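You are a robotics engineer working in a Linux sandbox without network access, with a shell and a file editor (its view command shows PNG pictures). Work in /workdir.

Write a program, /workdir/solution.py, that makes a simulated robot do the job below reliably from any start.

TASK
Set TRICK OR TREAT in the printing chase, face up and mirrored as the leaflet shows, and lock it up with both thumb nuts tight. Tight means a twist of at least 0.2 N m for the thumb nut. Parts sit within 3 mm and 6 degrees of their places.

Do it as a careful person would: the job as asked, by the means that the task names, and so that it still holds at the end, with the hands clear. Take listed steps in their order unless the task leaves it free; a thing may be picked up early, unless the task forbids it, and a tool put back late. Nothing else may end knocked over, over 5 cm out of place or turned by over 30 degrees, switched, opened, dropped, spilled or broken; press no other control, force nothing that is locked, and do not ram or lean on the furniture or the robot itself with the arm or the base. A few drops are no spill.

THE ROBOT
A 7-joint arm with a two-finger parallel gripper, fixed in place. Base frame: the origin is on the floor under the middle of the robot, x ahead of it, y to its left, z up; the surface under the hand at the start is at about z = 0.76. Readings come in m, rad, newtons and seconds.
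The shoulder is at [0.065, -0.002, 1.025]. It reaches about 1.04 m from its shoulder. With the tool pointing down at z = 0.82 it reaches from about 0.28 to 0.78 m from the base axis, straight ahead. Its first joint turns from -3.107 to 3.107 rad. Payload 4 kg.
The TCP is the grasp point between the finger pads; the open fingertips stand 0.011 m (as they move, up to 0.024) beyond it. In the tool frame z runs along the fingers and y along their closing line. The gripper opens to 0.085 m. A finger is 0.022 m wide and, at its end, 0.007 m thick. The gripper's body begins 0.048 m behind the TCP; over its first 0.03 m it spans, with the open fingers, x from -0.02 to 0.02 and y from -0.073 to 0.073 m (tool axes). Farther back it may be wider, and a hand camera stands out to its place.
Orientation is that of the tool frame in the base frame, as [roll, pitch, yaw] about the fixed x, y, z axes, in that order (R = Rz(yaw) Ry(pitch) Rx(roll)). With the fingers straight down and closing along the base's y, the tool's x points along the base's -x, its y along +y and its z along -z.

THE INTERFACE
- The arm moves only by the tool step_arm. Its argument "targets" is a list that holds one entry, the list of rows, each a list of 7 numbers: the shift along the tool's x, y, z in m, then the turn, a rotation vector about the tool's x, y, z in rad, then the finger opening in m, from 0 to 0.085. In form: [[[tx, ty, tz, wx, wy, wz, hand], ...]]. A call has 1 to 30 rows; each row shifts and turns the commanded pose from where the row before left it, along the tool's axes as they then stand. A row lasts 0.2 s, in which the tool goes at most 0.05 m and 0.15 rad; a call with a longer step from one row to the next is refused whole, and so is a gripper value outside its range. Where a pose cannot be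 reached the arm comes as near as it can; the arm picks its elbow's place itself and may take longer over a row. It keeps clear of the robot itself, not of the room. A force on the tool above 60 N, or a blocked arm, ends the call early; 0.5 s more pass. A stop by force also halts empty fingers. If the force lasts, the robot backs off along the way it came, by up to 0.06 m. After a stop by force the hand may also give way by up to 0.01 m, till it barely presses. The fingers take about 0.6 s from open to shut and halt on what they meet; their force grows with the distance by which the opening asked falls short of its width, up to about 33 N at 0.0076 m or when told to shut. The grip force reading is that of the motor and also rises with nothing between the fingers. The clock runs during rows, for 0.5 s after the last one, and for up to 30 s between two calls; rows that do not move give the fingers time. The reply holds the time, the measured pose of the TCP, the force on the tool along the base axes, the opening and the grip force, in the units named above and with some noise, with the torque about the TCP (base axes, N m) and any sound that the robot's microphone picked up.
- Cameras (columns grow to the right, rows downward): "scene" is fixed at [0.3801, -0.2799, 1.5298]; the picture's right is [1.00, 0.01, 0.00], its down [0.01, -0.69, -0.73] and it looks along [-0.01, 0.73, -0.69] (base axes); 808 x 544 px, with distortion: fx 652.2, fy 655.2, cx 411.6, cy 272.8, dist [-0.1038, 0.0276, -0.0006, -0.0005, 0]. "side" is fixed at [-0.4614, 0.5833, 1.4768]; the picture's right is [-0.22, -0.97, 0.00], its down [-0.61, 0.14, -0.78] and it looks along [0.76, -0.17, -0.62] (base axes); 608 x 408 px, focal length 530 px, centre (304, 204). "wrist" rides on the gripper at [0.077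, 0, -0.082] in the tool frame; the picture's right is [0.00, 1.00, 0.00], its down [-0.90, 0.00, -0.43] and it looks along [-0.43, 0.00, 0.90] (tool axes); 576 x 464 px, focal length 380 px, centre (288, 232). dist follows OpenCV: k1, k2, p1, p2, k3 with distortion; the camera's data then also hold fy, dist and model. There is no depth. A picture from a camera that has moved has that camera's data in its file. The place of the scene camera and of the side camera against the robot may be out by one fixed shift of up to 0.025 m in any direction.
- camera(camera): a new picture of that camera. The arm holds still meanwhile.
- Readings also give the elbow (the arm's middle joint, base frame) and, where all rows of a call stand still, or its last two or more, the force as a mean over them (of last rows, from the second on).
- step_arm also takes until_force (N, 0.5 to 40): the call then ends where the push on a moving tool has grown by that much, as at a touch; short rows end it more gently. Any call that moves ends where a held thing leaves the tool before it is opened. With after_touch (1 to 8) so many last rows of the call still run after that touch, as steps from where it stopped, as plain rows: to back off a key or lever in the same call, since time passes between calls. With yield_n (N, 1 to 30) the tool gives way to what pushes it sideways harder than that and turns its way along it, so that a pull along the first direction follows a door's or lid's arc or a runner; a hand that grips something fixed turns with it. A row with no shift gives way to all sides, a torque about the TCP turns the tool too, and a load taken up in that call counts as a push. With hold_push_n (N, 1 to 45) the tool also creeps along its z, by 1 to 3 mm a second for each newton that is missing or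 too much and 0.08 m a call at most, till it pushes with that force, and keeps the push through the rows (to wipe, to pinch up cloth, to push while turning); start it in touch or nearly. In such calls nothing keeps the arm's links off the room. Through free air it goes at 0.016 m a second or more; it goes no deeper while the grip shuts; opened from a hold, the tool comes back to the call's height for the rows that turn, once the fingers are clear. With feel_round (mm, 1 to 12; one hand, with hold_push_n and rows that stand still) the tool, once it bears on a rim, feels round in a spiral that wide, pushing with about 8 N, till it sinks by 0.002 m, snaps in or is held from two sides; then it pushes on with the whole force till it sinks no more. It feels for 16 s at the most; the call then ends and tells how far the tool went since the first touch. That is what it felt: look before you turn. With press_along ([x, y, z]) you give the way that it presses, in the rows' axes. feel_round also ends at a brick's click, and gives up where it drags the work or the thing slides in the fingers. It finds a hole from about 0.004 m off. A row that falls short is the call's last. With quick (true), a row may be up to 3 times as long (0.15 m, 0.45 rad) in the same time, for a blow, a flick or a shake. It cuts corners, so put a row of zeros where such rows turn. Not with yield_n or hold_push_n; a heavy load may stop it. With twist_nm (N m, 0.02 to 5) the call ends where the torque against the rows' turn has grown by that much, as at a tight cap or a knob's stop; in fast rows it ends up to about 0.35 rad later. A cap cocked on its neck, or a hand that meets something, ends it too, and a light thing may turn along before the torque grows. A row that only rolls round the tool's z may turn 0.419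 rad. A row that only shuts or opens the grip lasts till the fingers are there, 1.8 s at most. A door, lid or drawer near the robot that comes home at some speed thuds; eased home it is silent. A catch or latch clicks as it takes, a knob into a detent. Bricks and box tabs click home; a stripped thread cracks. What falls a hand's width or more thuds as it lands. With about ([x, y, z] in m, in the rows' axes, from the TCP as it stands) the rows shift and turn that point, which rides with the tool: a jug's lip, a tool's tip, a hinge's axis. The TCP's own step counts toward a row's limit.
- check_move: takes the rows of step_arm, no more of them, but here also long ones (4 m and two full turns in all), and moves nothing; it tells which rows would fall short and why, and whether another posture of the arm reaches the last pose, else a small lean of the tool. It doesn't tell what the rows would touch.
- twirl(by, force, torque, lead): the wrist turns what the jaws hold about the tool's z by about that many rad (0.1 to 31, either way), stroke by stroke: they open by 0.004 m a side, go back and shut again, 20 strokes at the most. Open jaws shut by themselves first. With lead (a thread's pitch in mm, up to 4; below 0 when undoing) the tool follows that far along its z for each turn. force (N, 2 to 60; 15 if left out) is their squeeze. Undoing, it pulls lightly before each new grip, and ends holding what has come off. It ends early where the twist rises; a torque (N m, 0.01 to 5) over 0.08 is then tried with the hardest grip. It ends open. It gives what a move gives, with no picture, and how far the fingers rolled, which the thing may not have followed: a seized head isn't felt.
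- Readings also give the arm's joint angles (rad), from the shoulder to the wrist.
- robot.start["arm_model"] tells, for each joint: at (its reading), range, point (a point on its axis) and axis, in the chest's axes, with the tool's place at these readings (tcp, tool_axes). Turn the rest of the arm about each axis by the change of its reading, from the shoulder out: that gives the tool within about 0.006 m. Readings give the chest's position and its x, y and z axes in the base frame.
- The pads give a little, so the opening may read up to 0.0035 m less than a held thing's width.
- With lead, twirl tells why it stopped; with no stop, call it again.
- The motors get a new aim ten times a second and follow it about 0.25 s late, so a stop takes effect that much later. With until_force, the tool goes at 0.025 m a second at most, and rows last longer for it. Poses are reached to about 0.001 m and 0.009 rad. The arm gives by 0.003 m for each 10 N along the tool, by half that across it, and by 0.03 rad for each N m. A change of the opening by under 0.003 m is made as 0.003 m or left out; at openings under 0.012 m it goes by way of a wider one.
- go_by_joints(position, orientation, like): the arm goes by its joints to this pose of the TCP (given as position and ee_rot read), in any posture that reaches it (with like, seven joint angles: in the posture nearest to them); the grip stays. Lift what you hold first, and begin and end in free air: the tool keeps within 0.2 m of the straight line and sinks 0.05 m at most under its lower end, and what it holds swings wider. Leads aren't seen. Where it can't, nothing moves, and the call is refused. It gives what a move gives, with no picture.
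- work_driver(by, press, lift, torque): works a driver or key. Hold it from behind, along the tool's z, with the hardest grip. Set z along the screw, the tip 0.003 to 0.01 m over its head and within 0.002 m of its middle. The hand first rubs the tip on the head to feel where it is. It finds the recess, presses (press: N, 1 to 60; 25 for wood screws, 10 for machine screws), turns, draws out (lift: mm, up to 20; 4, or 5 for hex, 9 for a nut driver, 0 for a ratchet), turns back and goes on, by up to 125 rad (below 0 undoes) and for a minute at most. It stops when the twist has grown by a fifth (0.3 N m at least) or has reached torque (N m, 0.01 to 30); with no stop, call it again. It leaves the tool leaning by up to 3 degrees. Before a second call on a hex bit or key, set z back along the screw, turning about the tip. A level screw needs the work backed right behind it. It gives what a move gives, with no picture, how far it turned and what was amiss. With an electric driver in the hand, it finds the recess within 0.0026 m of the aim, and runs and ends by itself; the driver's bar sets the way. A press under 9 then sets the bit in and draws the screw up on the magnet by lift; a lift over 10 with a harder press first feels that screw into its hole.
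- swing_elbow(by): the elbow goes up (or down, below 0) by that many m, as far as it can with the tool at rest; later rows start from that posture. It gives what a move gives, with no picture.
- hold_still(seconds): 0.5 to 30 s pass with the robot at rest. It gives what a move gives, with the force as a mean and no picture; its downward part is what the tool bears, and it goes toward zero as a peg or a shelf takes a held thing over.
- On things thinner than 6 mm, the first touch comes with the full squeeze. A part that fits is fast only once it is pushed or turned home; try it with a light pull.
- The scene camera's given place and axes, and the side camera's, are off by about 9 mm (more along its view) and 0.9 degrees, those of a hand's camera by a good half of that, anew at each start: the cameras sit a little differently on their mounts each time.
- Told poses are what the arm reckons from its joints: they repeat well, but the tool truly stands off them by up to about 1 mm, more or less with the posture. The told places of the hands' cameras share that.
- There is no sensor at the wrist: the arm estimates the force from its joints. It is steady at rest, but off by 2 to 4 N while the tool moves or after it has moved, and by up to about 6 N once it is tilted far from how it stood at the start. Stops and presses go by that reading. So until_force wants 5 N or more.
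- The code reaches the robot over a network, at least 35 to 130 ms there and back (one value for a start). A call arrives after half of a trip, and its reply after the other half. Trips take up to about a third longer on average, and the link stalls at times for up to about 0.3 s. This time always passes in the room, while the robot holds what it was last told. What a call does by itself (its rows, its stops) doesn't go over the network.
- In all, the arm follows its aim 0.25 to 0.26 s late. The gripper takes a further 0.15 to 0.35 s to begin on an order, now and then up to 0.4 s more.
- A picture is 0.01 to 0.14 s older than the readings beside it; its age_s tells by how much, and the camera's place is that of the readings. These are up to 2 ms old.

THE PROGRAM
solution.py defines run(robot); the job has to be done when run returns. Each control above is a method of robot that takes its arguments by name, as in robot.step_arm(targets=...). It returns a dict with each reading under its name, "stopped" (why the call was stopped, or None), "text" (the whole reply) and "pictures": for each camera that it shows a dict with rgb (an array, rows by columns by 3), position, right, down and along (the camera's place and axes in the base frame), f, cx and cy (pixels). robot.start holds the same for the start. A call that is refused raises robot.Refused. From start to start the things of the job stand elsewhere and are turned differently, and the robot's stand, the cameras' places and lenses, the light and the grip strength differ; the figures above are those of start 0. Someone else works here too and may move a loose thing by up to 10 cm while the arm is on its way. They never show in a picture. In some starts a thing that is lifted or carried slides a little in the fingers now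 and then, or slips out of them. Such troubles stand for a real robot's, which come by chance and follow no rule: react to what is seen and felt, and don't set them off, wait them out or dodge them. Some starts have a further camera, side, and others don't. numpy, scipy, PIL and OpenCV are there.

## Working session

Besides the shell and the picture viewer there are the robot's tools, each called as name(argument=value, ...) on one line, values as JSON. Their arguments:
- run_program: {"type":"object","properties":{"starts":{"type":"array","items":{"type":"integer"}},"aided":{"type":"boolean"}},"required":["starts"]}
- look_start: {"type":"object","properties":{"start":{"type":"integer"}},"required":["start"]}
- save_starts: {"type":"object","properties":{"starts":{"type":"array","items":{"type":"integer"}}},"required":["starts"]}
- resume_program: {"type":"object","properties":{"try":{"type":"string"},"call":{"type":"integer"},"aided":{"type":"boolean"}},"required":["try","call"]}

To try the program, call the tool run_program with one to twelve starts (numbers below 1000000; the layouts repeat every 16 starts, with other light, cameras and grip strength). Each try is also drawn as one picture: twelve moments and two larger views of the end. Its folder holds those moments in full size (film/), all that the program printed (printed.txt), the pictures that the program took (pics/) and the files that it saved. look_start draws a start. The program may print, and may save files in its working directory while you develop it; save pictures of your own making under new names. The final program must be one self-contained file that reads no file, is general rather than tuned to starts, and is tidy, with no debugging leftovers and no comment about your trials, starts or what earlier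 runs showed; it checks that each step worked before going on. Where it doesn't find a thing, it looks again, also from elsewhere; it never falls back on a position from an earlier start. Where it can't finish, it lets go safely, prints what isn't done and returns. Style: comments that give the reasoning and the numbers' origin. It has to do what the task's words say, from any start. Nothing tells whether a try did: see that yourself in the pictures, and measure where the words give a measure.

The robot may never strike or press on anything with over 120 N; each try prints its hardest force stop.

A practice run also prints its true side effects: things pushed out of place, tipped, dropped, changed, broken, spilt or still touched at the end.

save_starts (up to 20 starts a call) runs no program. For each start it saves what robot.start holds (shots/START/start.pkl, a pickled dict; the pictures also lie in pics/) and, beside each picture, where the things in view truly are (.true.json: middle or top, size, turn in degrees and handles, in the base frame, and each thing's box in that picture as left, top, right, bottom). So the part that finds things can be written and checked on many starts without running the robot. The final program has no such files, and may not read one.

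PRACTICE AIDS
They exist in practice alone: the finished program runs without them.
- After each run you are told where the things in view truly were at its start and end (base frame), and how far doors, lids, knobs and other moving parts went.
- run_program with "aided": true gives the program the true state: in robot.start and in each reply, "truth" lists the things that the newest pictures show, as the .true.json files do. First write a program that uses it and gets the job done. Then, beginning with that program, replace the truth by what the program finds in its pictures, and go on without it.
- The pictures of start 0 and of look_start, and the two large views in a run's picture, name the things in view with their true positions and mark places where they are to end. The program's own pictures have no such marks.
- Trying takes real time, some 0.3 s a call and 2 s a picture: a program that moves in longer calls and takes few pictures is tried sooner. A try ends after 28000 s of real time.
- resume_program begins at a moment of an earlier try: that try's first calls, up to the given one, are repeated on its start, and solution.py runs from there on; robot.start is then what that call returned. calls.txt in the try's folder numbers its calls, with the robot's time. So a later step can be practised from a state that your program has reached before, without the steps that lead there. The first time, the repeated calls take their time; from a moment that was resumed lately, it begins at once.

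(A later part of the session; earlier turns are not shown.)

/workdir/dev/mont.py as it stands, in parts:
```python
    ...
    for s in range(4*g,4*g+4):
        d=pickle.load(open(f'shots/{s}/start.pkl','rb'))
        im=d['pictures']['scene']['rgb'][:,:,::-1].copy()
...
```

```bash
cd /workdir; cat > dev/geo.py <<'E'
import numpy as np, cv2, pickle, json
def ray(c,u,v):
    K=np.array([[c['f'],0,c['cx']],[0,c.get('fy',c['f']),c['cy']],[0,0,1.]])
    d=np.array(c.get('dist',[0]*5),float)
    p=cv2.undistortPoints(np.array([[[u,v]]],float),K,d)[0,0]
    r=p[0]*np.array(c['right'])+p[1]*np.array(c['down'])+np.array(c['along'])
    return r/np.linalg.norm(r)
def onz(c,u,v,z):
    r=ray(c,u,v);p=np.array(c['position']);return p+r*(z-p[2])/r[2]
def tri(obs):
    A=np.zeros((3,3));b=np.zeros(3)
    for c,u,v in obs:
        r=ray(c,u,v);M=np.eye(3)-np.outer(r,r);A+=M;b+=M@np.array(c['position'])
    return np.linalg.solve(A,b)
E
python3 - <<'E'
import sys; sys.path.insert(0,'dev')
from geo import *
d=pickle.load(open('shots/0/start.pkl','rb'))['pictures']
S,D,W=d['scene'],d['side'],d['wrist']
print('leaf TL',tri([(S,431,54),(D,46,113)]))
print('leaf TR',tri([(S,570,115),(D,181,51)]))
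print('leaf BL',tri([(S,374,217),(D,140,259)]))
print('leaf BR',tri([(S,491,285),(D,240,173)]))
for n,p in dict(c1=(329,295),c2=(395,256),c3=(457,303),c4=(389,353),b1=(211,235),b2=(310,184),b3=(627,397),b4=(530,501),nut=(414,398),nut2=(403,243),bar=(265,217)).items():
    print(n,onz(S,*p,0.766 if n[0]=='b' and n!='bar' else 0.775))
cv2.imwrite('view/w0.png',cv2.resize(W['rgb'][:,:,::-1],None,fx=2,fy=2,interpolation=cv2.INTER_CUBIC))
E
```

```text
leaf TL [0.40739294 0.82561982 1.03044641]
leaf TR [0.61268938 0.59290013 1.03941357]
leaf BL [0.30670726 0.71587662 0.75385401]
leaf BR [0.51123542 0.4978557  0.78276199]
c1 [0.23833102 0.46190158 0.775     ]
c2 [0.34298476 0.55716892 0.775     ]
c3 [0.44565822 0.4461216  0.775     ]
c4 [0.3401448  0.34213123 0.775     ]
b1 [0.00390644 0.6211972  0.766     ]
b2 [0.16682258 0.77896661 0.766     ]
b3 [0.68408718 0.26995592 0.766     ]
b4 [0.52540294 0.11066969 0.766     ]
nut [0.37805311 0.26125169 0.775     ]
nut2 [0.3561369  0.59143548 0.775     ]
bar [0.09816332 0.66263413 0.775     ]
```

View /workdir/view/w0.png

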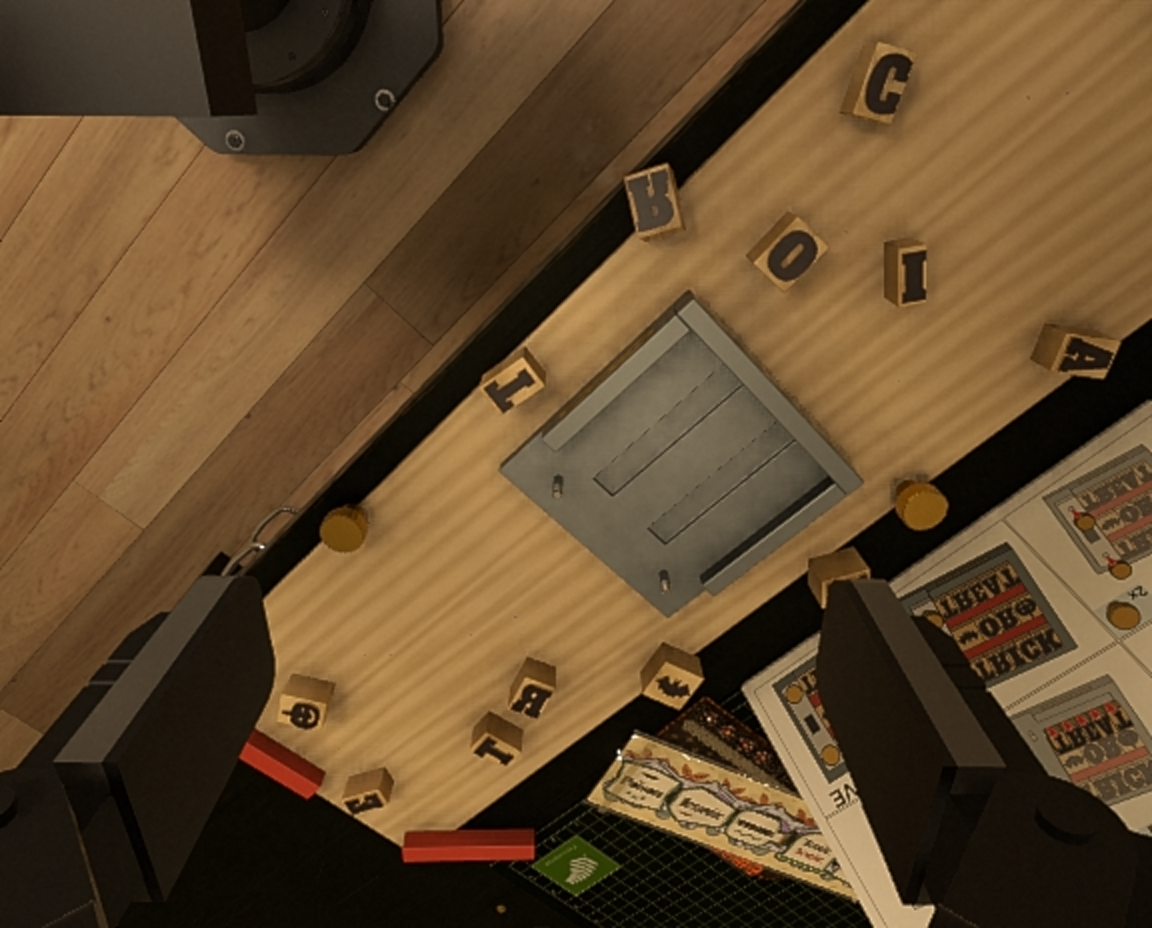

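```bash
cd /workdir; cat > dev/base0.py <<'E'
import numpy as np, cv2, pickle, time
from scipy.spatial.transform import Rotation as Rot
def Rof(r): return Rot.from_euler('xyz',r['ee_rot']).as_matrix()
CAMP=np.array([0.077,0,-0.082]); CAMR=np.array([[0,1,0],[-0.9028,0,-0.4301],[-0.4301,0,0.9028]]).T
def down(yaw):
    c,s=np.cos(yaw),np.sin(yaw)
    return np.array([[c,s,0],[s,-c,0],[0,0,-1.]])
class A:
    def __init__(s,robot):
        s.r=robot; s.last=robot.start; s.g=0.085; s.log=[]
    @property
    def p(s): return np.array(s.last['position'])
    @property
    def R(s): return Rof(s.last)
    def rows(s,p,R,g,v=0.03,w=0.12):
        p0,R0=s.p,s.R
        rv=Rot.from_matrix(R0.T@R).as_rotvec()
        n=int(max(1,np.ceil(np.linalg.norm(p-p0)/v),np.ceil(np.linalg.norm(rv)/w)))
        out=[];Rk=R0
        for k in range(n):
            out.append([*(Rk.T@(p-p0)/n),*(rv/n),g]); Rk=Rk@Rot.from_rotvec(rv/n).as_matrix()
        return [[float(x) for x in r] for r in out]
    def go(s,p=None,R=None,g=None,v=0.03,w=0.12,**kw):
        p=s.p if p is None else np.array(p,float); R=s.R if R is None else R
        if g is not None: s.g=g
        rows=s.rows(p,R,s.g,v,w)
        for i in range(0,len(rows),30):
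            s.last=s.r.step_arm(targets=[rows[i:i+30]],**kw)
            if s.last['stopped']: break
        print('go',np.round(p,4),'err mm',np.round((s.p-p)*1e3,2),'deg',np.round(np.degrees(Rot.from_matrix(R.T@s.R).as_rotvec()),2),'t',s.last['time'],'F',s.last['ft_force'],'g',s.last['grip_width'],s.last['grip_force'],s.last['stopped'],list(s.last.get('pictures',{})))
        return s.last
    def pic(s,name='wrist'):
        r=s.r.camera(camera=name); s.log.append(r); return r
    def look(s,tgt,along,dn,dist):
        a=np.array(along,float);a/=np.linalg.norm(a);d=np.array(dn,float);d-=a*(d@a);d/=np.linalg.norm(d)
        C=np.array([np.cross(d,a),d,a]).T
        R=C@CAMR.T; R=Rot.from_matrix(R).as_matrix()
        s.go(np.array(tgt)-a*dist-R@CAMP,R)
        return s.pic()
E
cat dev/base0.py > solution.py; cat >> solution.py <<'E'
def run(robot):
    a=A(robot)
    BL=np.array([0.307,0.716,0.765]);ex=np.array([0.205,-0.225,0]);ey=np.array([0.101,0.102,0.27])
    n=np.cross(ex,ey);n/=np.linalg.norm(n)
    r=a.look(BL+ex*.5+ey*.5,-n,ey,0.33)
    print(r['text']); print(r.keys()); print(a.last['text'])
    for fy in (0.75,0.47,0.2):
        for fx in (0.17,0.5,0.83):
            a.look(BL+ex*fx+ey*(fy+0.03),-n,ey,0.155)
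    a.look(BL+ex*.5+ey*.5,-n,ey,0.33)
    u=np.array([0.707,0.707,0])
    a.look([0.342,0.452,0.775],[0,0,-1],u,0.26)
    a.look([0.342,0.452,0.775],[0,0,-1],u,0.17)
    a.look([0.342,0.452,0.775],u*0.43+[0,0,-0.9],u,0.17)
    a.look([0.342,0.452,0.775],u*0.8+[0,0,-0.6],u,0.17)
    a.go(a.p+[0,0,0.08])
    a.look([0.098,0.662,0.775],[0,0,-1],u,0.16)
    a.look([0.098,0.662,0.775],u*0.8+[0,0,-0.6],u,0.15)
    a.go(a.p+[0,0,0.08])
    a.look([0.378,0.261,0.775],[0,0,-1],u,0.16)
    a.look([0.378,0.261,0.775],u*0.8+[0,0,-0.6],u,0.15)
    a.go(a.p+[0,0,0.08])
    a.look([0.22,0.52,0.78],[0,0,-1],u,0.16)
    a.look([0.22,0.52,0.78],u*0.8+[0,0,-0.6],u,0.16)
    a.go(a.p+[0,0,0.08])
    pickle.dump(a.log,open('explore1.pkl','wb'))
E
```

```text
(no output)
```

run_program(starts=[0], aided=true)

```text
start 0: the program ran to its end; ended at 57 s after 46 calls; force stops 0; side effects: none; picture: runs/003_start0/film.png
truly, at the start (base frame, m): spacing bar middle [0.571, 0.183, 0.773], turned 46.0 degrees; spacing bar middle [0.669, 0.326, 0.772], turned 88.0 degrees; wood letter block middle [0.421, 0.57, 0.775], turned -168.0 degrees; wood letter block middle [0.146, 0.544, 0.778], turned -103.0 degrees; wood letter block middle [0.232, 0.574, 0.778], turned 101.0 degrees; wood letter block middle [0.51, 0.377, 0.778], turned 65.0 degrees; wood letter block middle [0.293, 0.371, 0.778], turned -144.0 degrees; pumpkin block middle [0.523, 0.224, 0.778], turned 164.0 degrees; wood letter block middle [0.088, 0.554, 0.776], turned 128.0 degrees; wood letter block middle [0.223, 0.511, 0.778], turned 50.0 degrees; bat block middle [0.498, 0.469, 0.778], turned 62.0 degrees; wood letter block middle [0.074, 0.758, 0.772], turned -63.0 degrees; wood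 letter block middle [0.273, 0.673, 0.778], turned -8.0 degrees; wood letter block middle [0.607, 0.256, 0.778], turned 21.0 degrees; wood letter block middle [0.2, 0.444, 0.777], turned -72.0 degrees; wood letter block middle [0.556, 0.352, 0.778], turned 143.0 degrees
truly, at the end (base frame, m): spacing bar middle [0.571, 0.183, 0.773], turned 46.0 degrees; spacing bar middle [0.669, 0.326, 0.772], turned 88.0 degrees; wood letter block middle [0.421, 0.57, 0.775], turned -168.0 degrees; wood letter block middle [0.146, 0.544, 0.778], turned -103.0 degrees; wood letter block middle [0.232, 0.574, 0.778], turned 101.0 degrees; wood letter block middle [0.51, 0.377, 0.778], turned 65.0 degrees; wood letter block middle [0.293, 0.371, 0.778], turned -144.0 degrees; pumpkin block middle [0.523, 0.224, 0.778], turned 164.0 degrees; wood letter block middle [0.088, 0.554, 0.776], turned 128.0 degrees; wood letter block middle [0.223, 0.511, 0.778], turned 50.0 degrees; bat block middle [0.498, 0.469, 0.778], turned 62.0 degrees; wood letter block middle [0.074, 0.758, 0.772], turned -63.0 degrees; wood letter block middle [0.273, 0.673, 0.778], turned -8.0 degrees; wood letter block middle [0.607, 0.256, 0.778], turned 21.0 degrees; wood letter block middle [0.2, 0.444, 0.777], turned -72.0 degrees; wood letter block middle [0.556, 0.352, 0.778], turned 143.0 degrees
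24 -0.11] t 10.5 F [1.3, 0.9, 2.4] g 0.0853 0.1 None []
go [0.4401 0.6375 0.9527] err mm [-0.77 -0.96 -0.38] deg [0.15 0.45 0.19] t 12.4 F [0.3, 0.3, 3.6] g 0.0853 0.0 None []
go [0.5077 0.5632 0.9527] err mm [-0.62 -0.11 -0.28] deg [-0.35 -0.07  0.07] t 14.0 F [0.8, -0.8, 2.9] g 0.0853 0.1 None []
go [0.3451 0.6842 0.8798] err mm [ 1.85 -0.17 -0.28] deg [ 0.2  -0.24 -0.11] t 16.5 F [0.8, 0.0, 2.6] g 0.0853 0.0 None []
go [0.4128 0.6099 0.8798] err mm [-1.1   0.08 -0.38] deg [-0.21  0.16  0.02] t 18.0 F [0.8, -0.2, 0.9] g 0.0853 0.1 None []
go [0.4804 0.5357 0.8798] err mm [ 0.85 -0.07  0.22] deg [-0.05  0.16 -0.08] t 19.6 F [-0.3, 0.4, 3.0] g 0.0853 0.0 None []
go [0.3258 0.5334 1.0347] err mm [-1.01  0.24 -0.15] deg [ 0.04  0.16 -0.03] t 22.0 F [1.4, -0.9, 2.9] g 0.0853 0.0 None []
go [0.3662 0.4762 0.9279] err mm [ 0.48  0.48 -1.05] deg [ 0.02 -0.38  0.15] t 24.8 F [0.3, 0.1, 1.7] g 0.0853 0.0 None []
go [0.3662 0.4762 0.8379] err mm [ 0.78 -0.12  0.95] deg [0.11 0.2  0.2 ] t 26.2 F [0.3, 0.5, 4.0] g 0.0853 0.0 None []
go [0.3447 0.4547 0.8465] err mm [-0.19 -0.39 -0.18] deg [-0.02 -0.11  0.1 ] t 27.8 F [0.4, 1.4, 0.6] g 0.0853 0.1 None []
go [0.321  0.431  0.8401] err mm [-0.18  0.32  0.69] deg [-0.38  0.04 -0.01] t 29.9 F [0.8, 1.4, 2.1] g 0.0853 0.0 None []
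go [0.3208 0.4313 0.9208] err mm [-0.3  0.3 -0.6] deg [ 0.06 -0.   -0.  ] t 31.4 F [-0.2, -1.0, 1.9] g 0.0853 0.0 None []
go [0.1222 0.6862 0.8279] err mm [ 31.48 -41.02  13.05] deg [ 0.08 -8.57 -0.11] t 34.9 F [0.9, 0.8, 1.0] g 0.0853 0.1 None []
go [0.0883 0.6523 0.8281] err mm [-0.19  0.01 -0.51] deg [-0.08  0.21  0.24] t 38.2 F [1.0, 0.8, 2.3] g 0.0853 0.1 None []
go [0.0881 0.6523 0.9076] err mm [ 0.2 -0.8  0.3] deg [-0.    0.11  0.  ] t 39.6 F [1.8, 0.1, 2.3] g 0.0853 0.1 None []
go [0.4022 0.2852 0.8279] err mm [-0.32  1.78  1.55] deg [ 0.11 -0.38  0.2 ] t 44.4 F [-0.7, 0.0, 1.3] g 0.0853 0.1 None []
go [0.3683 0.2513 0.8281] err mm [ 1.41 -0.99  0.99] deg [-0.1   0.27 -0.26] t 47.8 F [-0.8, 0.2, 1.9] g 0.0853 0.1 None []
go [0.3697 0.2503 0.9091] err mm [-0.9 -0.6 -0.1] deg [0.08 0.   0.05] t 49.9 F [1.1, 0.3, 1.6] g 0.0853 0.1 None []
go [0.2442 0.5442 0.8329] err mm [-0.22  0.18  0.15] deg [-0.01  0.31  0.09] t 52.8 F [-0.1, -0.4, 2.6] g 0.0853 0.2 None []
go [0.2046 0.5046 0.8391] err mm [ 0.47  0.07 -0.21] deg [-0.16 -0.25  0.19] t 55.5 F [1.1, -0.5, 2.2] g 0.0853 0.0 None []
go [0.2051 0.5047 0.9189] err mm [-0.7  0.2  0.6] deg [0. 0. 0.] t 56.9 F [1.1, 0.8, 1.7] g 0.0853 0.2 None []
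```

```bash
cd /workdir; ls runs/003_start0 runs/003_start0/pics | head -90; head -50 runs/003_start0/printed.txt; head -8 runs/003_start0/calls.txt | cut -c1-300; ls
```

```text
runs/003_start0:
calls.txt
explore1.pkl
film
film.png
pics
printed.txt
solution.py

runs/003_start0/pics:
000_scene.json
000_scene.png
000_side.json
000_side.png
000_wrist.json
000_wrist.png
002_wrist.json
002_wrist.png
004_wrist.json
004_wrist.png
007_wrist.json
007_wrist.png
009_wrist.json
009_wrist.png
011_wrist.json
011_wrist.png
014_wrist.json
014_wrist.png
016_wrist.json
016_wrist.png
018_wrist.json
018_wrist.png
021_wrist.json
021_wrist.png
023_wrist.json
023_wrist.png
025_wrist.json
025_wrist.png
028_wrist.json
028_wrist.png
030_wrist.json
030_wrist.png
032_wrist.json
032_wrist.png
035_wrist.json
035_wrist.png
039_wrist.json
039_wrist.png
041_wrist.json
041_wrist.png
045_wrist.json
045_wrist.png
047_wrist.json
047_wrist.png
051_wrist.json
051_wrist.png
054_wrist.json
054_wrist.png
go [0.3258 0.5334 1.0347] err mm [-0.31  0.74 -0.55] deg [ 0.05  0.04 -0.17] t 2.5 F [1.4, 1.0, 1.4] g 0.0853 0.0 None []
taken
dict_keys(['stopped', 'text', 'taken', 'truth', 'pictures'])
time: 2.5
position: [0.3255, 0.5341, 1.0342]
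ee_rot: [-3.112, 0.637, -2.372]
ft_force: [1.4, 1.0, 1.4]
wrist_torque: [-0.14, 0.03, 0.12]
grip_width: 0.0853
grip_force: 0.0
joint angles: [1.213, 0.361, -0.079, 1.655, 0.599, 0.651, 2.227]
elbow: [0.1171, 0.1372, 1.4178]
joints allow a turn about the tool's z of: [2.618, -1.047]
chest position: [-0.0001, 0.0001, 1.0249]
chest axes: [[1.0, 0.0, 0.0], [0.0, 1.0, 0.0], [0.0, 0.0, 1.0]]
go [0.4007 0.7403 1.0283] err mm [ 0.5  -1.47  1.82] deg [-0.13  0.16 -0.03] t 4.9 F [0.3, 0.0, 2.5] g 0.0853 0.1 None []
go [0.4683 0.666  1.0283] err mm [ 0.05 -0.02 -0.28] deg [ 0.26 -0.17  0.35] t 6.6 F [-0.8, 0.0, 2.8] g 0.0853 0.1 None []
go [0.536  0.5918 1.0283] err mm [-0.3   0.83 -0.88] deg [-0.12 -0.24 -0.16] t 8.2 F [0.5, -0.1, 2.3] g 0.0853 0.1 None []
go [0.3724 0.7117 0.9527] err mm [0.88 0.09 1.72] deg [-0.14 -0.24 -0.11] t 10.5 F [1.3, 0.9, 2.4] g 0.0853 0.1 None []
go [0.4401 0.6375 0.9527] err mm [-0.77 -0.96 -0.38] deg [0.15 0.45 0.19] t 12.4 F [0.3, 0.3, 3.6] g 0.0853 0.0 None []
go [0.5077 0.5632 0.9527] err mm [-0.62 -0.11 -0.28] deg [-0.35 -0.07  0.07] t 14.0 F [0.8, -0.8, 2.9] g 0.0853 0.1 None []
go [0.3451 0.6842 0.8798] err mm [ 1.85 -0.17 -0.28] deg [ 0.2  -0.24 -0.11] t 16.5 F [0.8, 0.0, 2.6] g 0.0853 0.0 None []
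go [0.4128 0.6099 0.8798] err mm [-1.1   0.08 -0.38] deg [-0.21  0.16  0.02] t 18.0 F [0.8, -0.2, 0.9] g 0.0853 0.1 None []
go [0.4804 0.5357 0.8798] err mm [ 0.85 -0.07  0.22] deg [-0.05  0.16 -0.08] t 19.6 F [-0.3, 0.4, 3.0] g 0.0853 0.0 None []
go [0.3258 0.5334 1.0347] err mm [-1.01  0.24 -0.15] deg [ 0.04  0.16 -0.03] t 22.0 F [1.4, -0.9, 2.9] g 0.0853 0.0 None []
go [0.3662 0.4762 0.9279] err mm [ 0.48  0.48 -1.05] deg [ 0.02 -0.38  0.15] t 24.8 F [0.3, 0.1, 1.7] g 0.0853 0.0 None []
go [0.3662 0.4762 0.8379] err mm [ 0.78 -0.12  0.95] deg [0.11 0.2  0.2 ] t 26.2 F [0.3, 0.5, 4.0] g 0.0853 0.0 None []
go [0.3447 0.4547 0.8465] err mm [-0.19 -0.39 -0.18] deg [-0.02 -0.11  0.1 ] t 27.8 F [0.4, 1.4, 0.6] g 0.0853 0.1 None []
go [0.321  0.431  0.8401] err mm [-0.18  0.32  0.69] deg [-0.38  0.04 -0.01] t 29.9 F [0.8, 1.4, 2.1] g 0.0853 0.0 None []
go [0.3208 0.4313 0.9208] err mm [-0.3  0.3 -0.6] deg [ 0.06 -0.   -0.  ] t 31.4 F [-0.2, -1.0, 1.9] g 0.0853 0.0 None []
go [0.1222 0.6862 0.8279] err mm [ 31.48 -41.02  13.05] deg [ 0.08 -8.57 -0.11] t 34.9 F [0.9, 0.8, 1.0] g 0.0853 0.1 None []
go [0.0883 0.6523 0.8281] err mm [-0.19  0.01 -0.51] deg [-0.08  0.21  0.24] t 38.2 F [1.0, 0.8, 2.3] g 0.0853 0.1 None []
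go [0.0881 0.6523 0.9076] err mm [ 0.2 -0.8  0.3] deg [-0.    0.11  0.  ] t 39.6 F [1.8, 0.1, 2.3] g 0.0853 0.1 None []
go [0.4022 0.2852 0.8279] err mm [-0.32  1.78  1.55] deg [ 0.11 -0.38  0.2 ] t 44.4 F [-0.7, 0.0, 1.3] g 0.0853 0.1 None []
go [0.3683 0.2513 0.8281] err mm [ 1.41 -0.99  0.99] deg [-0.1   0.27 -0.26] t 47.8 F [-0.8, 0.2, 1.9] g 0.0853 0.1 None []
go [0.3697 0.2503 0.9091] err mm [-0.9 -0.6 -0.1] deg [0.08 0.   0.05] t 49.9 F [1.1, 0.3, 1.6] g 0.0853 0.1 None []
go [0.2442 0.5442 0.8329] err mm [-0.22  0.18  0.15] deg [-0.01  0.31  0.09] t 52.8 F [-0.1, -0.4, 2.6] g 0.0853 0.2 None []
go [0.2046 0.5046 0.8391] err mm [ 0.47  0.07 -0.21] deg [-0.16 -0.25  0.19] t 55.5 F [1.1, -0.5, 2.2] g 0.0853 0.0 None []
go [0.2051 0.5047 0.9189] err mm [-0.7  0.2  0.6] deg [0. 0. 0.] t 56.9 F [1.1, 0.8, 1.7] g 0.0853 0.2 None []
1 2.5 s step_arm
2 2.6 s camera
3 4.9 s step_arm
4 5.0 s camera
5 6.6 s step_arm
6 6.7 s camera
7 8.2 s step_arm
8 8.3 s camera
dev
pics
runs
shots
solution.py
start0
view
```

View /workdir/runs/003_start0/film.png

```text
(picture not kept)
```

```bash
cd /workdir; python3 - <<'E'
import pickle,cv2,numpy as np
L=pickle.load(open('runs/003_start0/explore1.pkl','rb'))
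ims=[cv2.rotate(r['pictures']['wrist']['rgb'][:,:,::-1],cv2.ROTATE_180) for r in L]
cv2.imwrite('view/leaf.png',np.vstack([np.hstack(ims[1+3*i:4+3*i]) for i in range(3)]))
cv2.imwrite('view/parts1.png',cv2.resize(np.vstack([np.hstack(ims[11:13]),np.hstack(ims[13:15])]),None,fx=1.4,fy=1.4,interpolation=cv2.INTER_CUBIC))
cv2.imwrite('view/parts2.png',np.vstack([np.hstack(ims[15:21:2]),np.hstack(ims[16:21:2])]))
cv2.imwrite('view/leaf2.png',cv2.resize(np.hstack([ims[8][60:440,100:480],ims[9][60:440,100:480]]),None,fx=2,fy=2,interpolation=cv2.INTER_CUBIC))
E
```

```text
(no output)
```

View /workdir/view/leaf.png

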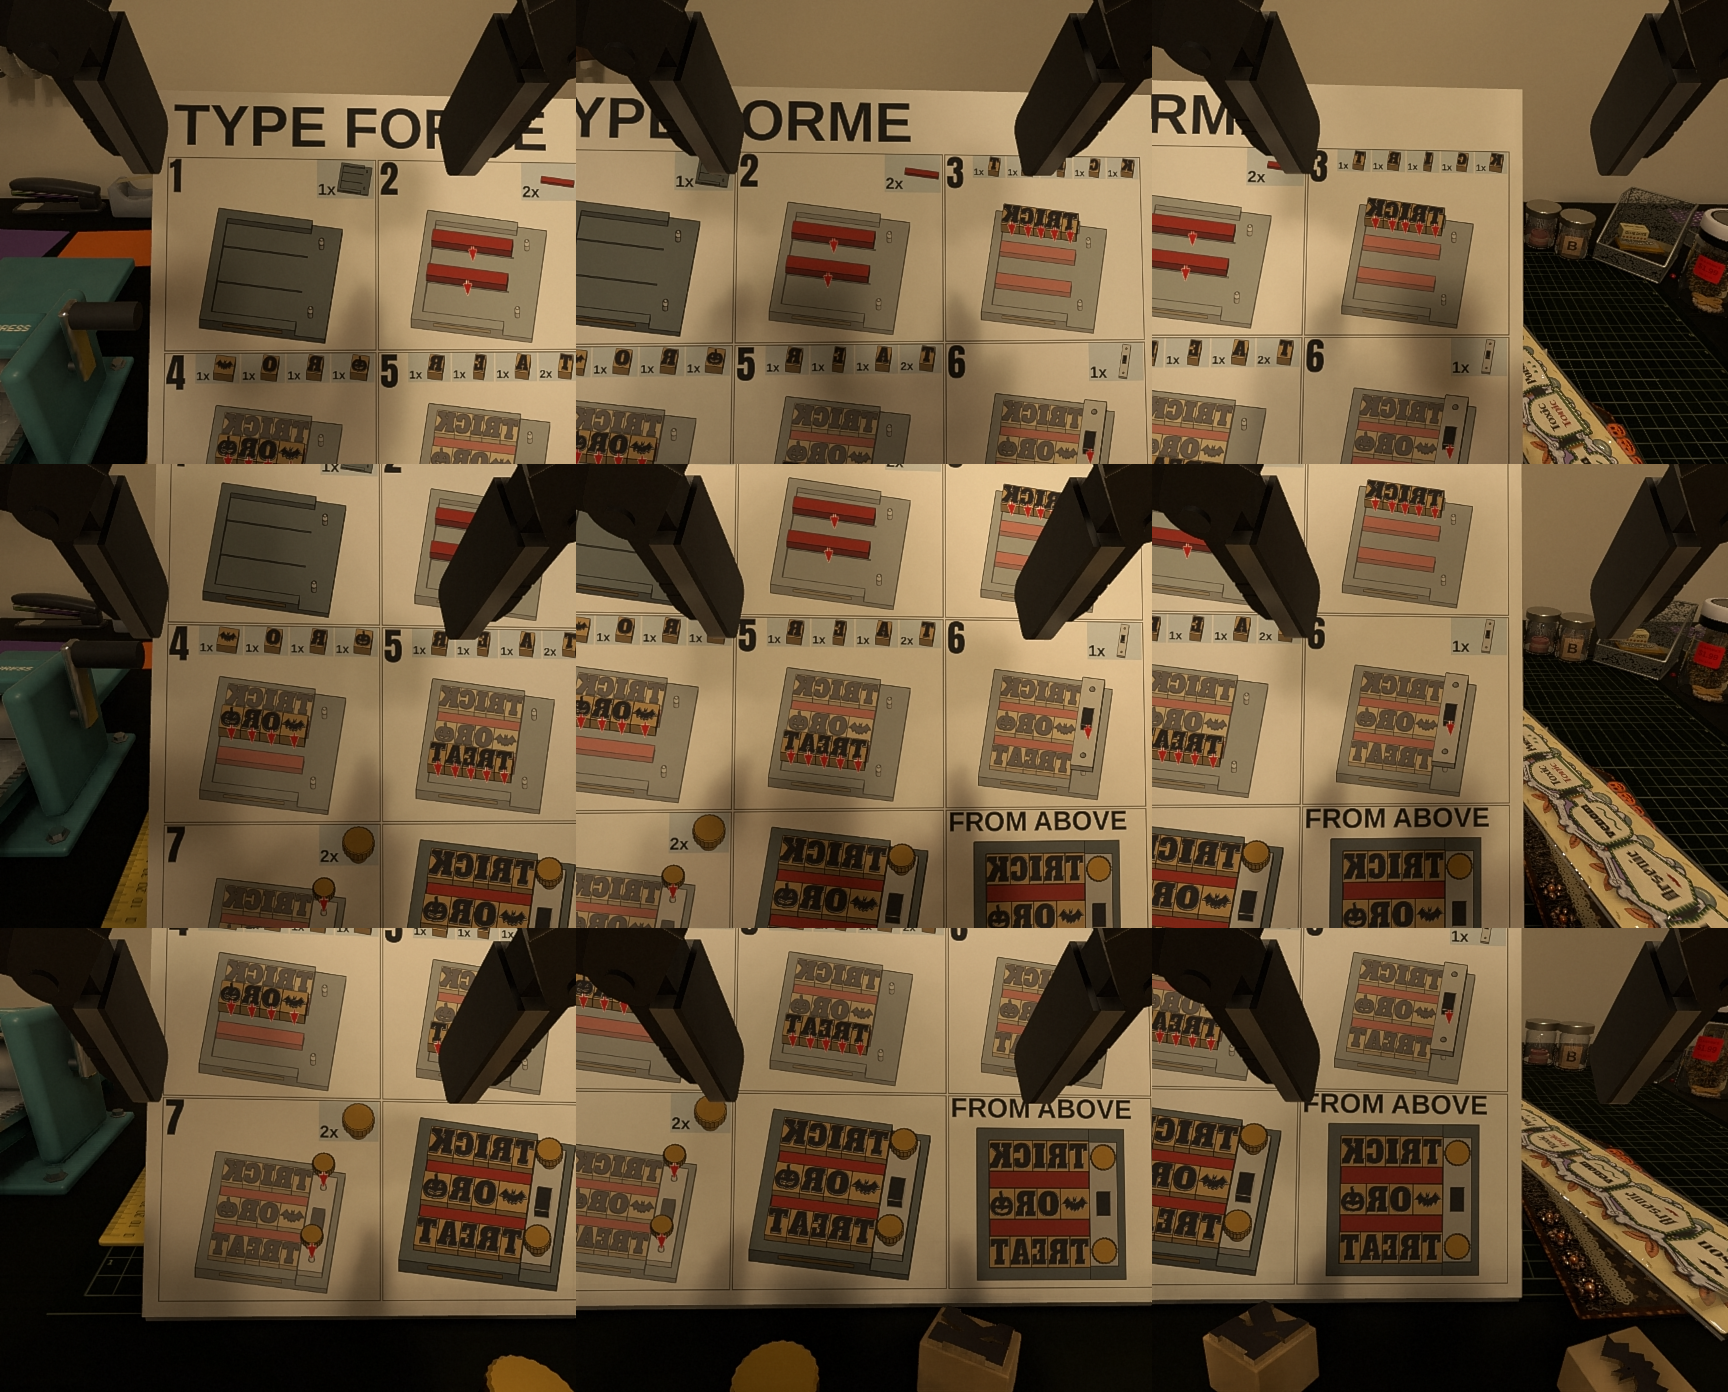

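View /workdir/view/leaf2.png

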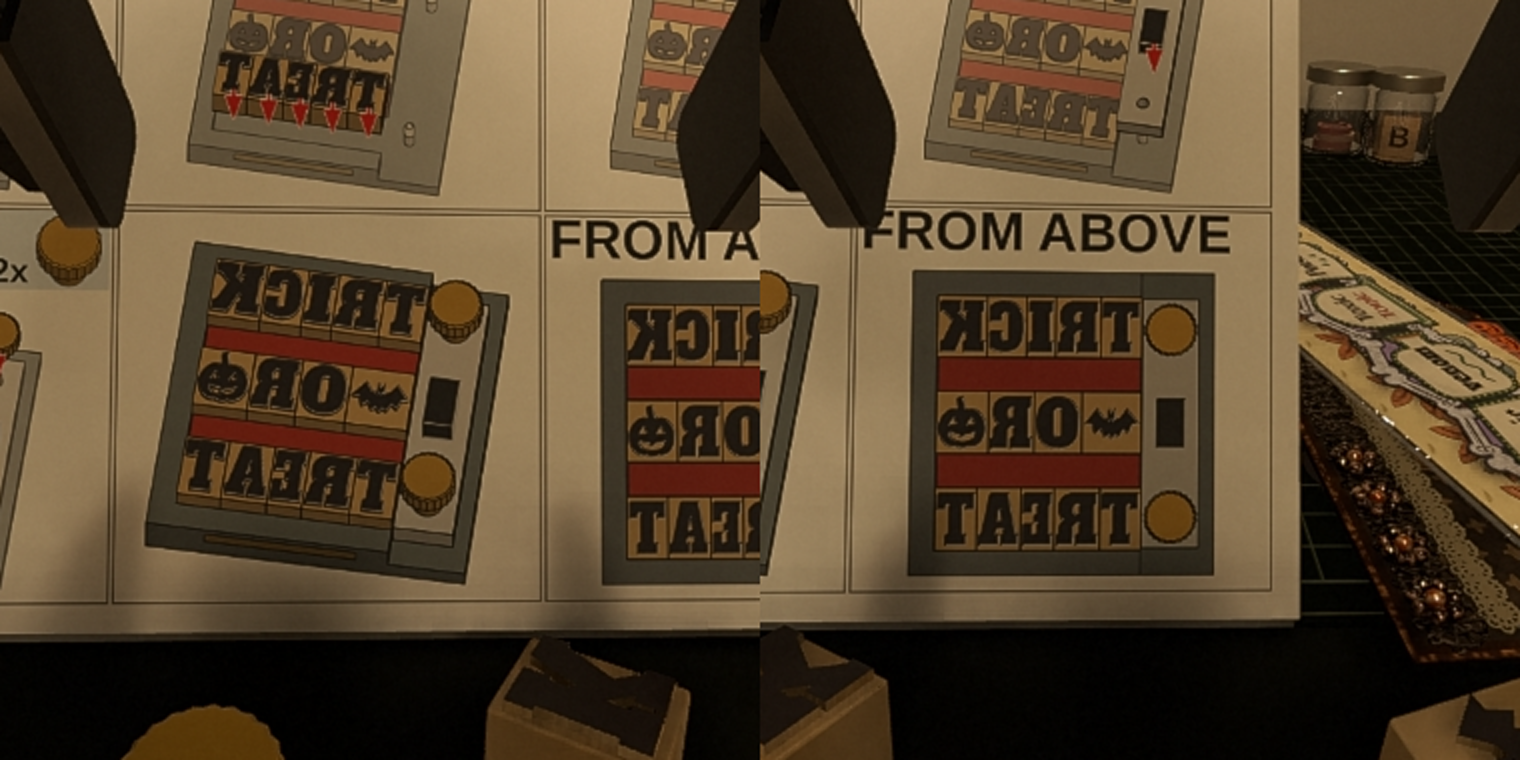

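View /workdir/view/parts1.png

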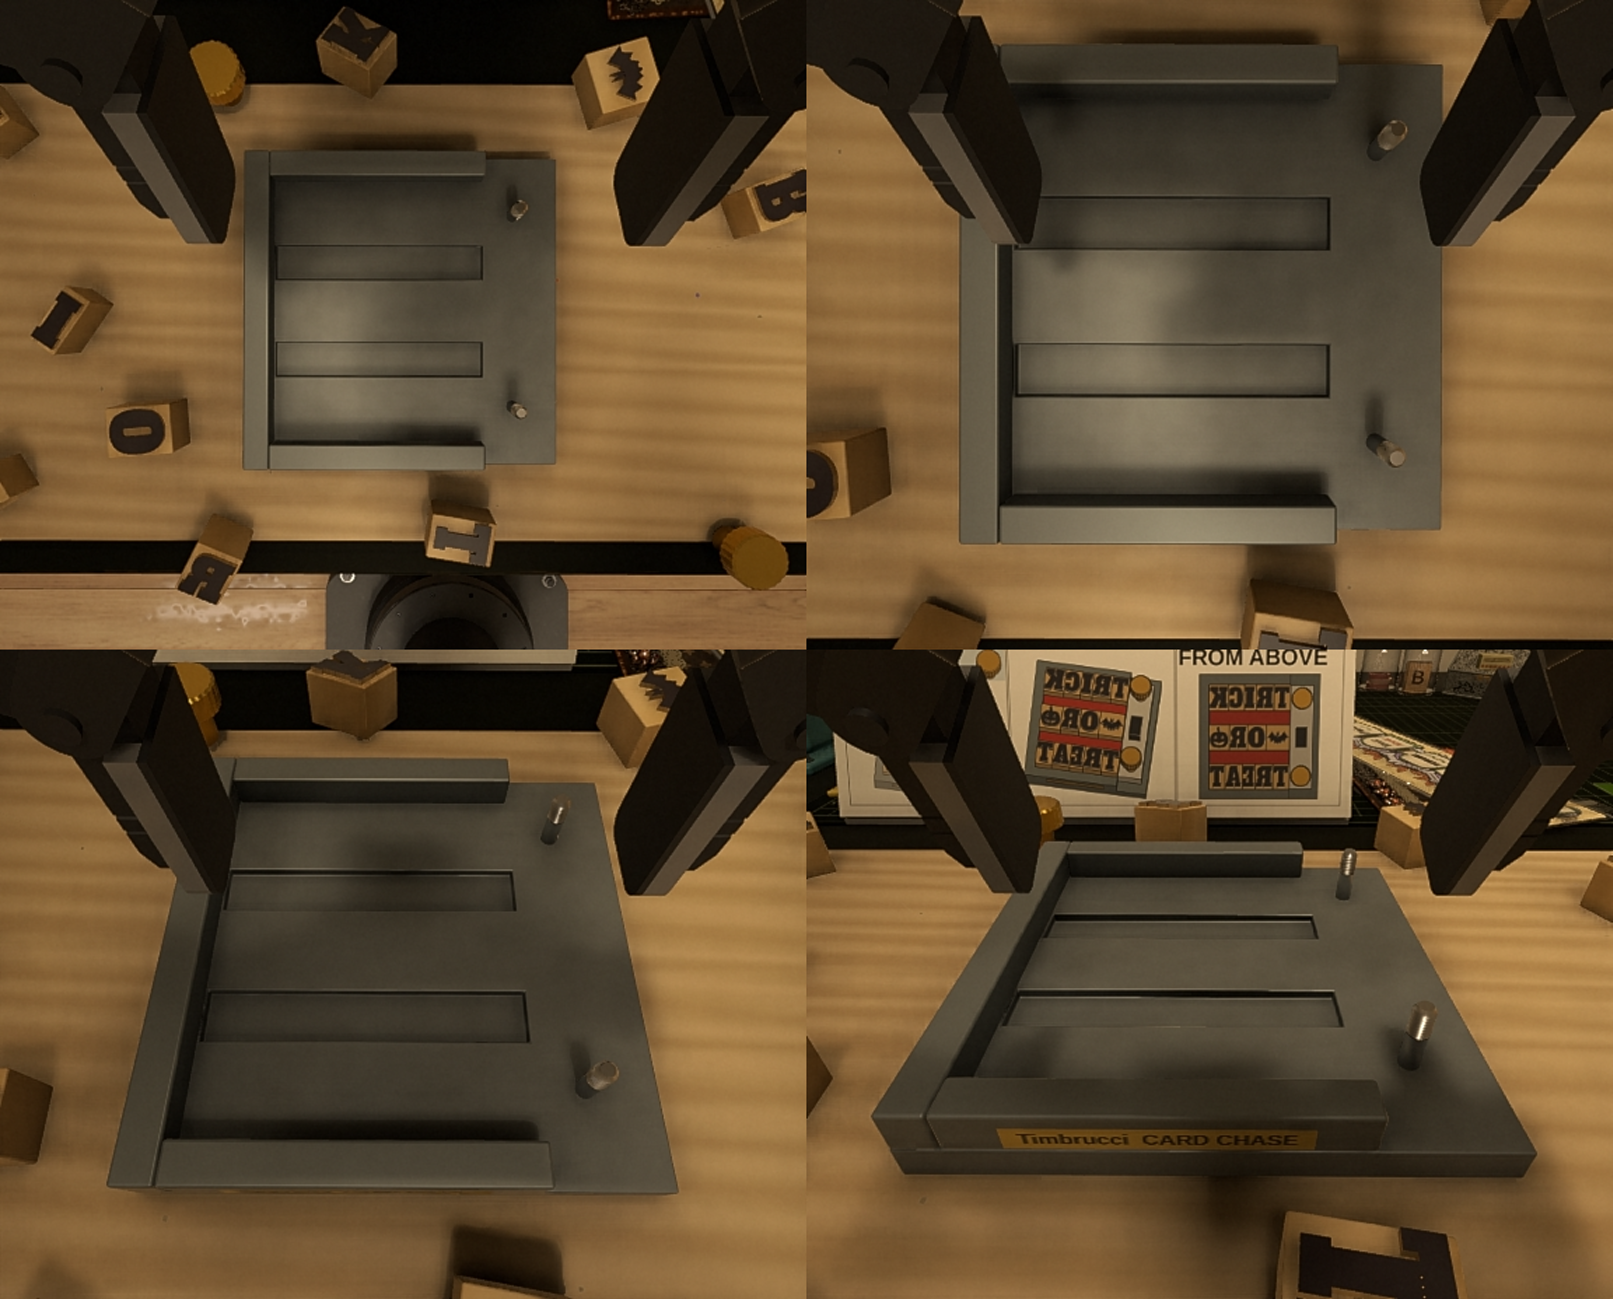

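View /workdir/view/parts2.png

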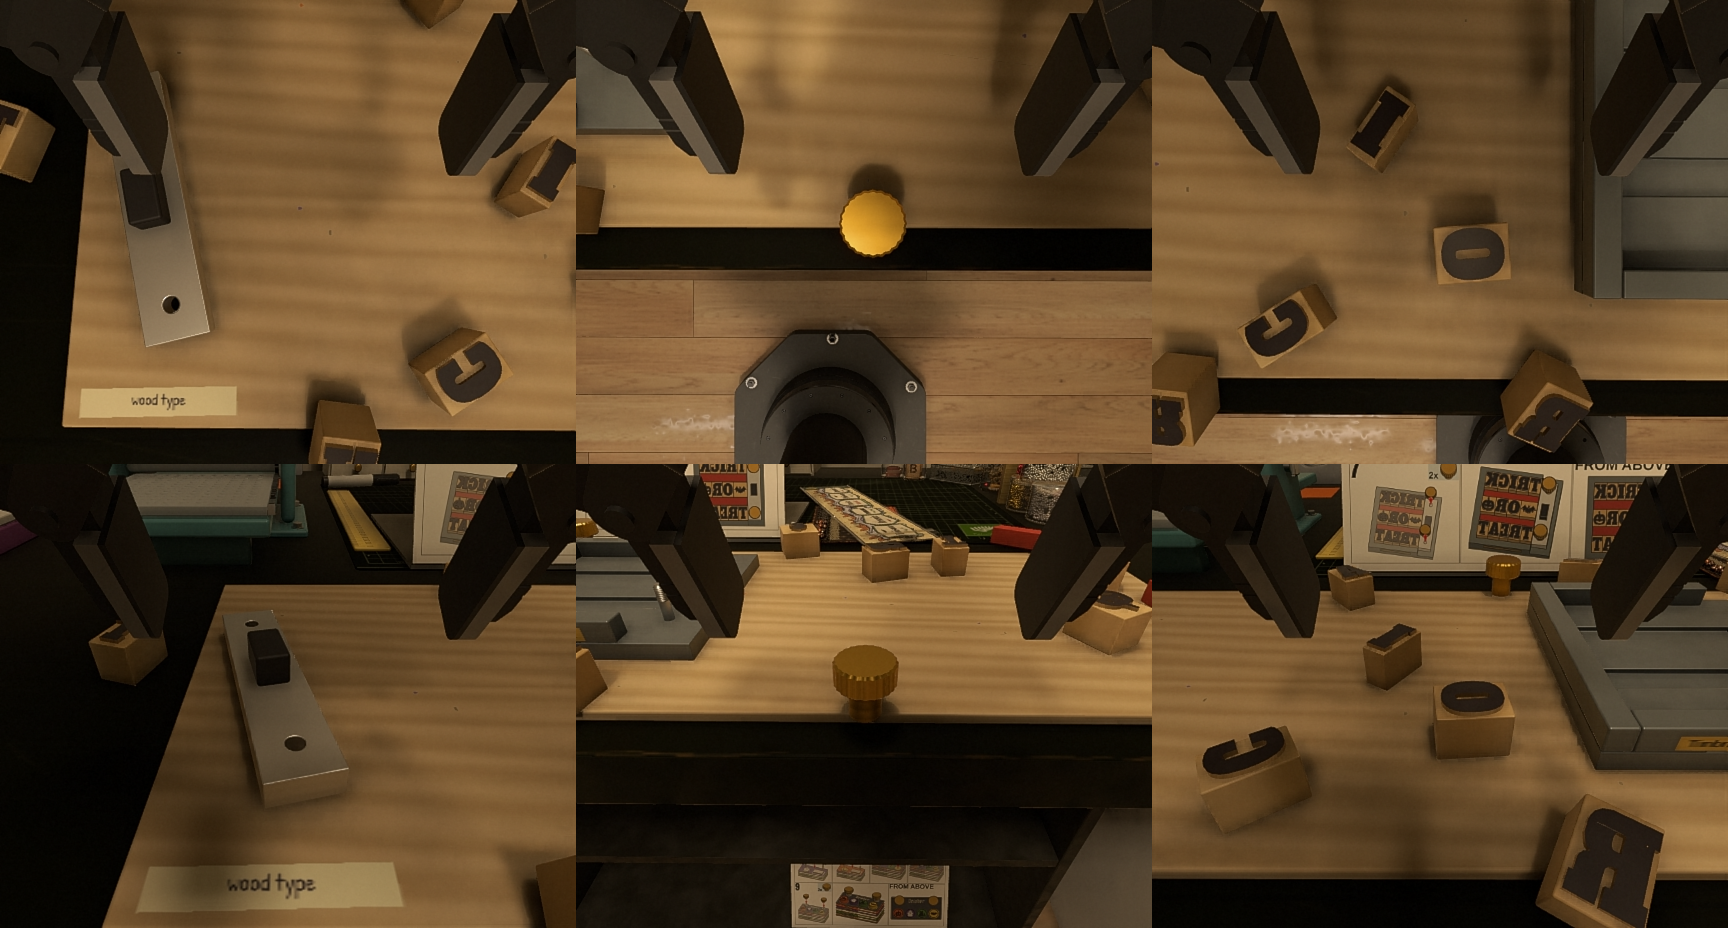

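```bash
cd /workdir; python3 - <<'E'
import sys; sys.path.insert(0,'dev')
from geo import *
pts={0:[(414,398),(403,243)],1:[(568,333),(632,418)],2:[(496,304),(521,394)],3:[(437,355),(465,226)],4:[(388,372),(450,256)],5:[(487,200),(549,245)],6:[(428,249),(461,232)],7:[(556,143),(603,164)],8:[(540,330),(545,363)],9:[(346,273),(364,320)],10:[(513,399),(495,420)],11:[(518,181),(548,188)],12:[(381,229),(510,210)],13:[(591,350),(518,423)],14:[(440,200),(469,321)],15:[(371,210),(469,186)]}
T=[]
for s,P in pts.items():
    im=pickle.load(open(f'shots/{s}/start.pkl','rb'))['pictures']['scene']['rgb'][:,:,::-1]
    for u,v in P:
        c=cv2.resize(im[v-20:v+20,u-20:u+20],None,fx=4,fy=4,interpolation=cv2.INTER_CUBIC);cv2.putText(c,str(s),(2,15),0,.6,(0,255,0),1);T.append(c)
cv2.imwrite('view/a.png',np.vstack([np.hstack(T[i:i+8]) for i in range(0,32,8)]))
for s in range(16):
    t=json.load(open(f'shots/{s}/pics/000_scene.true.json'))['things']
    print(s,'rmax',sorted([round(np.hypot(*x['centre'][:2]),3) for x in t])[-3:],'rmin',min(round(np.hypot(*x['centre'][:2]),3) for x in t),[ (x['size'][0],x['tilt'],x['foot_top_z'],round(np.hypot(*x['centre'][:2]),3)) for x in t if x['tilt']>30])
E
```

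```text
0 rmax [np.float64(0.726), np.float64(0.744), np.float64(0.762)] rmin 0.473 []
1 rmax [np.float64(0.761), np.float64(0.803), np.float64(0.836)] rmin 0.511 []
2 rmax [np.float64(0.715), np.float64(0.739), np.float64(0.772)] rmin 0.456 []
3 rmax [np.float64(0.669), np.float64(0.706), np.float64(0.729)] rmin 0.423 []
4 rmax [np.float64(0.807), np.float64(0.829), np.float64(0.906)] rmin 0.458 []
5 rmax [np.float64(0.761), np.float64(0.765), np.float64(0.806)] rmin 0.462 []
6 rmax [np.float64(0.73), np.float64(0.733), np.float64(0.78)] rmin 0.476 [(0.02, 90, [0.76, 0.78], np.float64(0.78))]
7 rmax [np.float64(0.749), np.float64(0.771), np.float64(0.813)] rmin 0.432 []
8 rmax [np.float64(0.773), np.float64(0.815), np.float64(0.835)] rmin 0.486 []
9 rmax [np.float64(0.746), np.float64(0.774), np.float64(0.845)] rmin 0.477 [(0.019, 90, [0.76, 0.779], np.float64(0.731))]
10 rmax [np.float64(0.733), np.float64(0.79), np.float64(0.805)] rmin 0.46 [(0.02, 90, [0.76, 0.78], np.float64(0.729))]
11 rmax [np.float64(0.735), np.float64(0.76), np.float64(0.794)] rmin 0.457 []
12 rmax [np.float64(0.764), np.float64(0.802), np.float64(0.806)] rmin 0.439 [(0.02, 90, [0.76, 0.78], np.float64(0.664))]
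13 rmax [np.float64(0.731), np.float64(0.737), np.float64(0.846)] rmin 0.494 [(0.02, 90, [0.76, 0.78], np.float64(0.72))]
14 rmax [np.float64(0.772), np.float64(0.789), np.float64(0.873)] rmin 0.52 [(0.021, 74, [0.76, 0.786], np.float64(0.76))]
15 rmax [np.float64(0.744), np.float64(0.748), np.float64(0.782)] rmin 0.455 []
```

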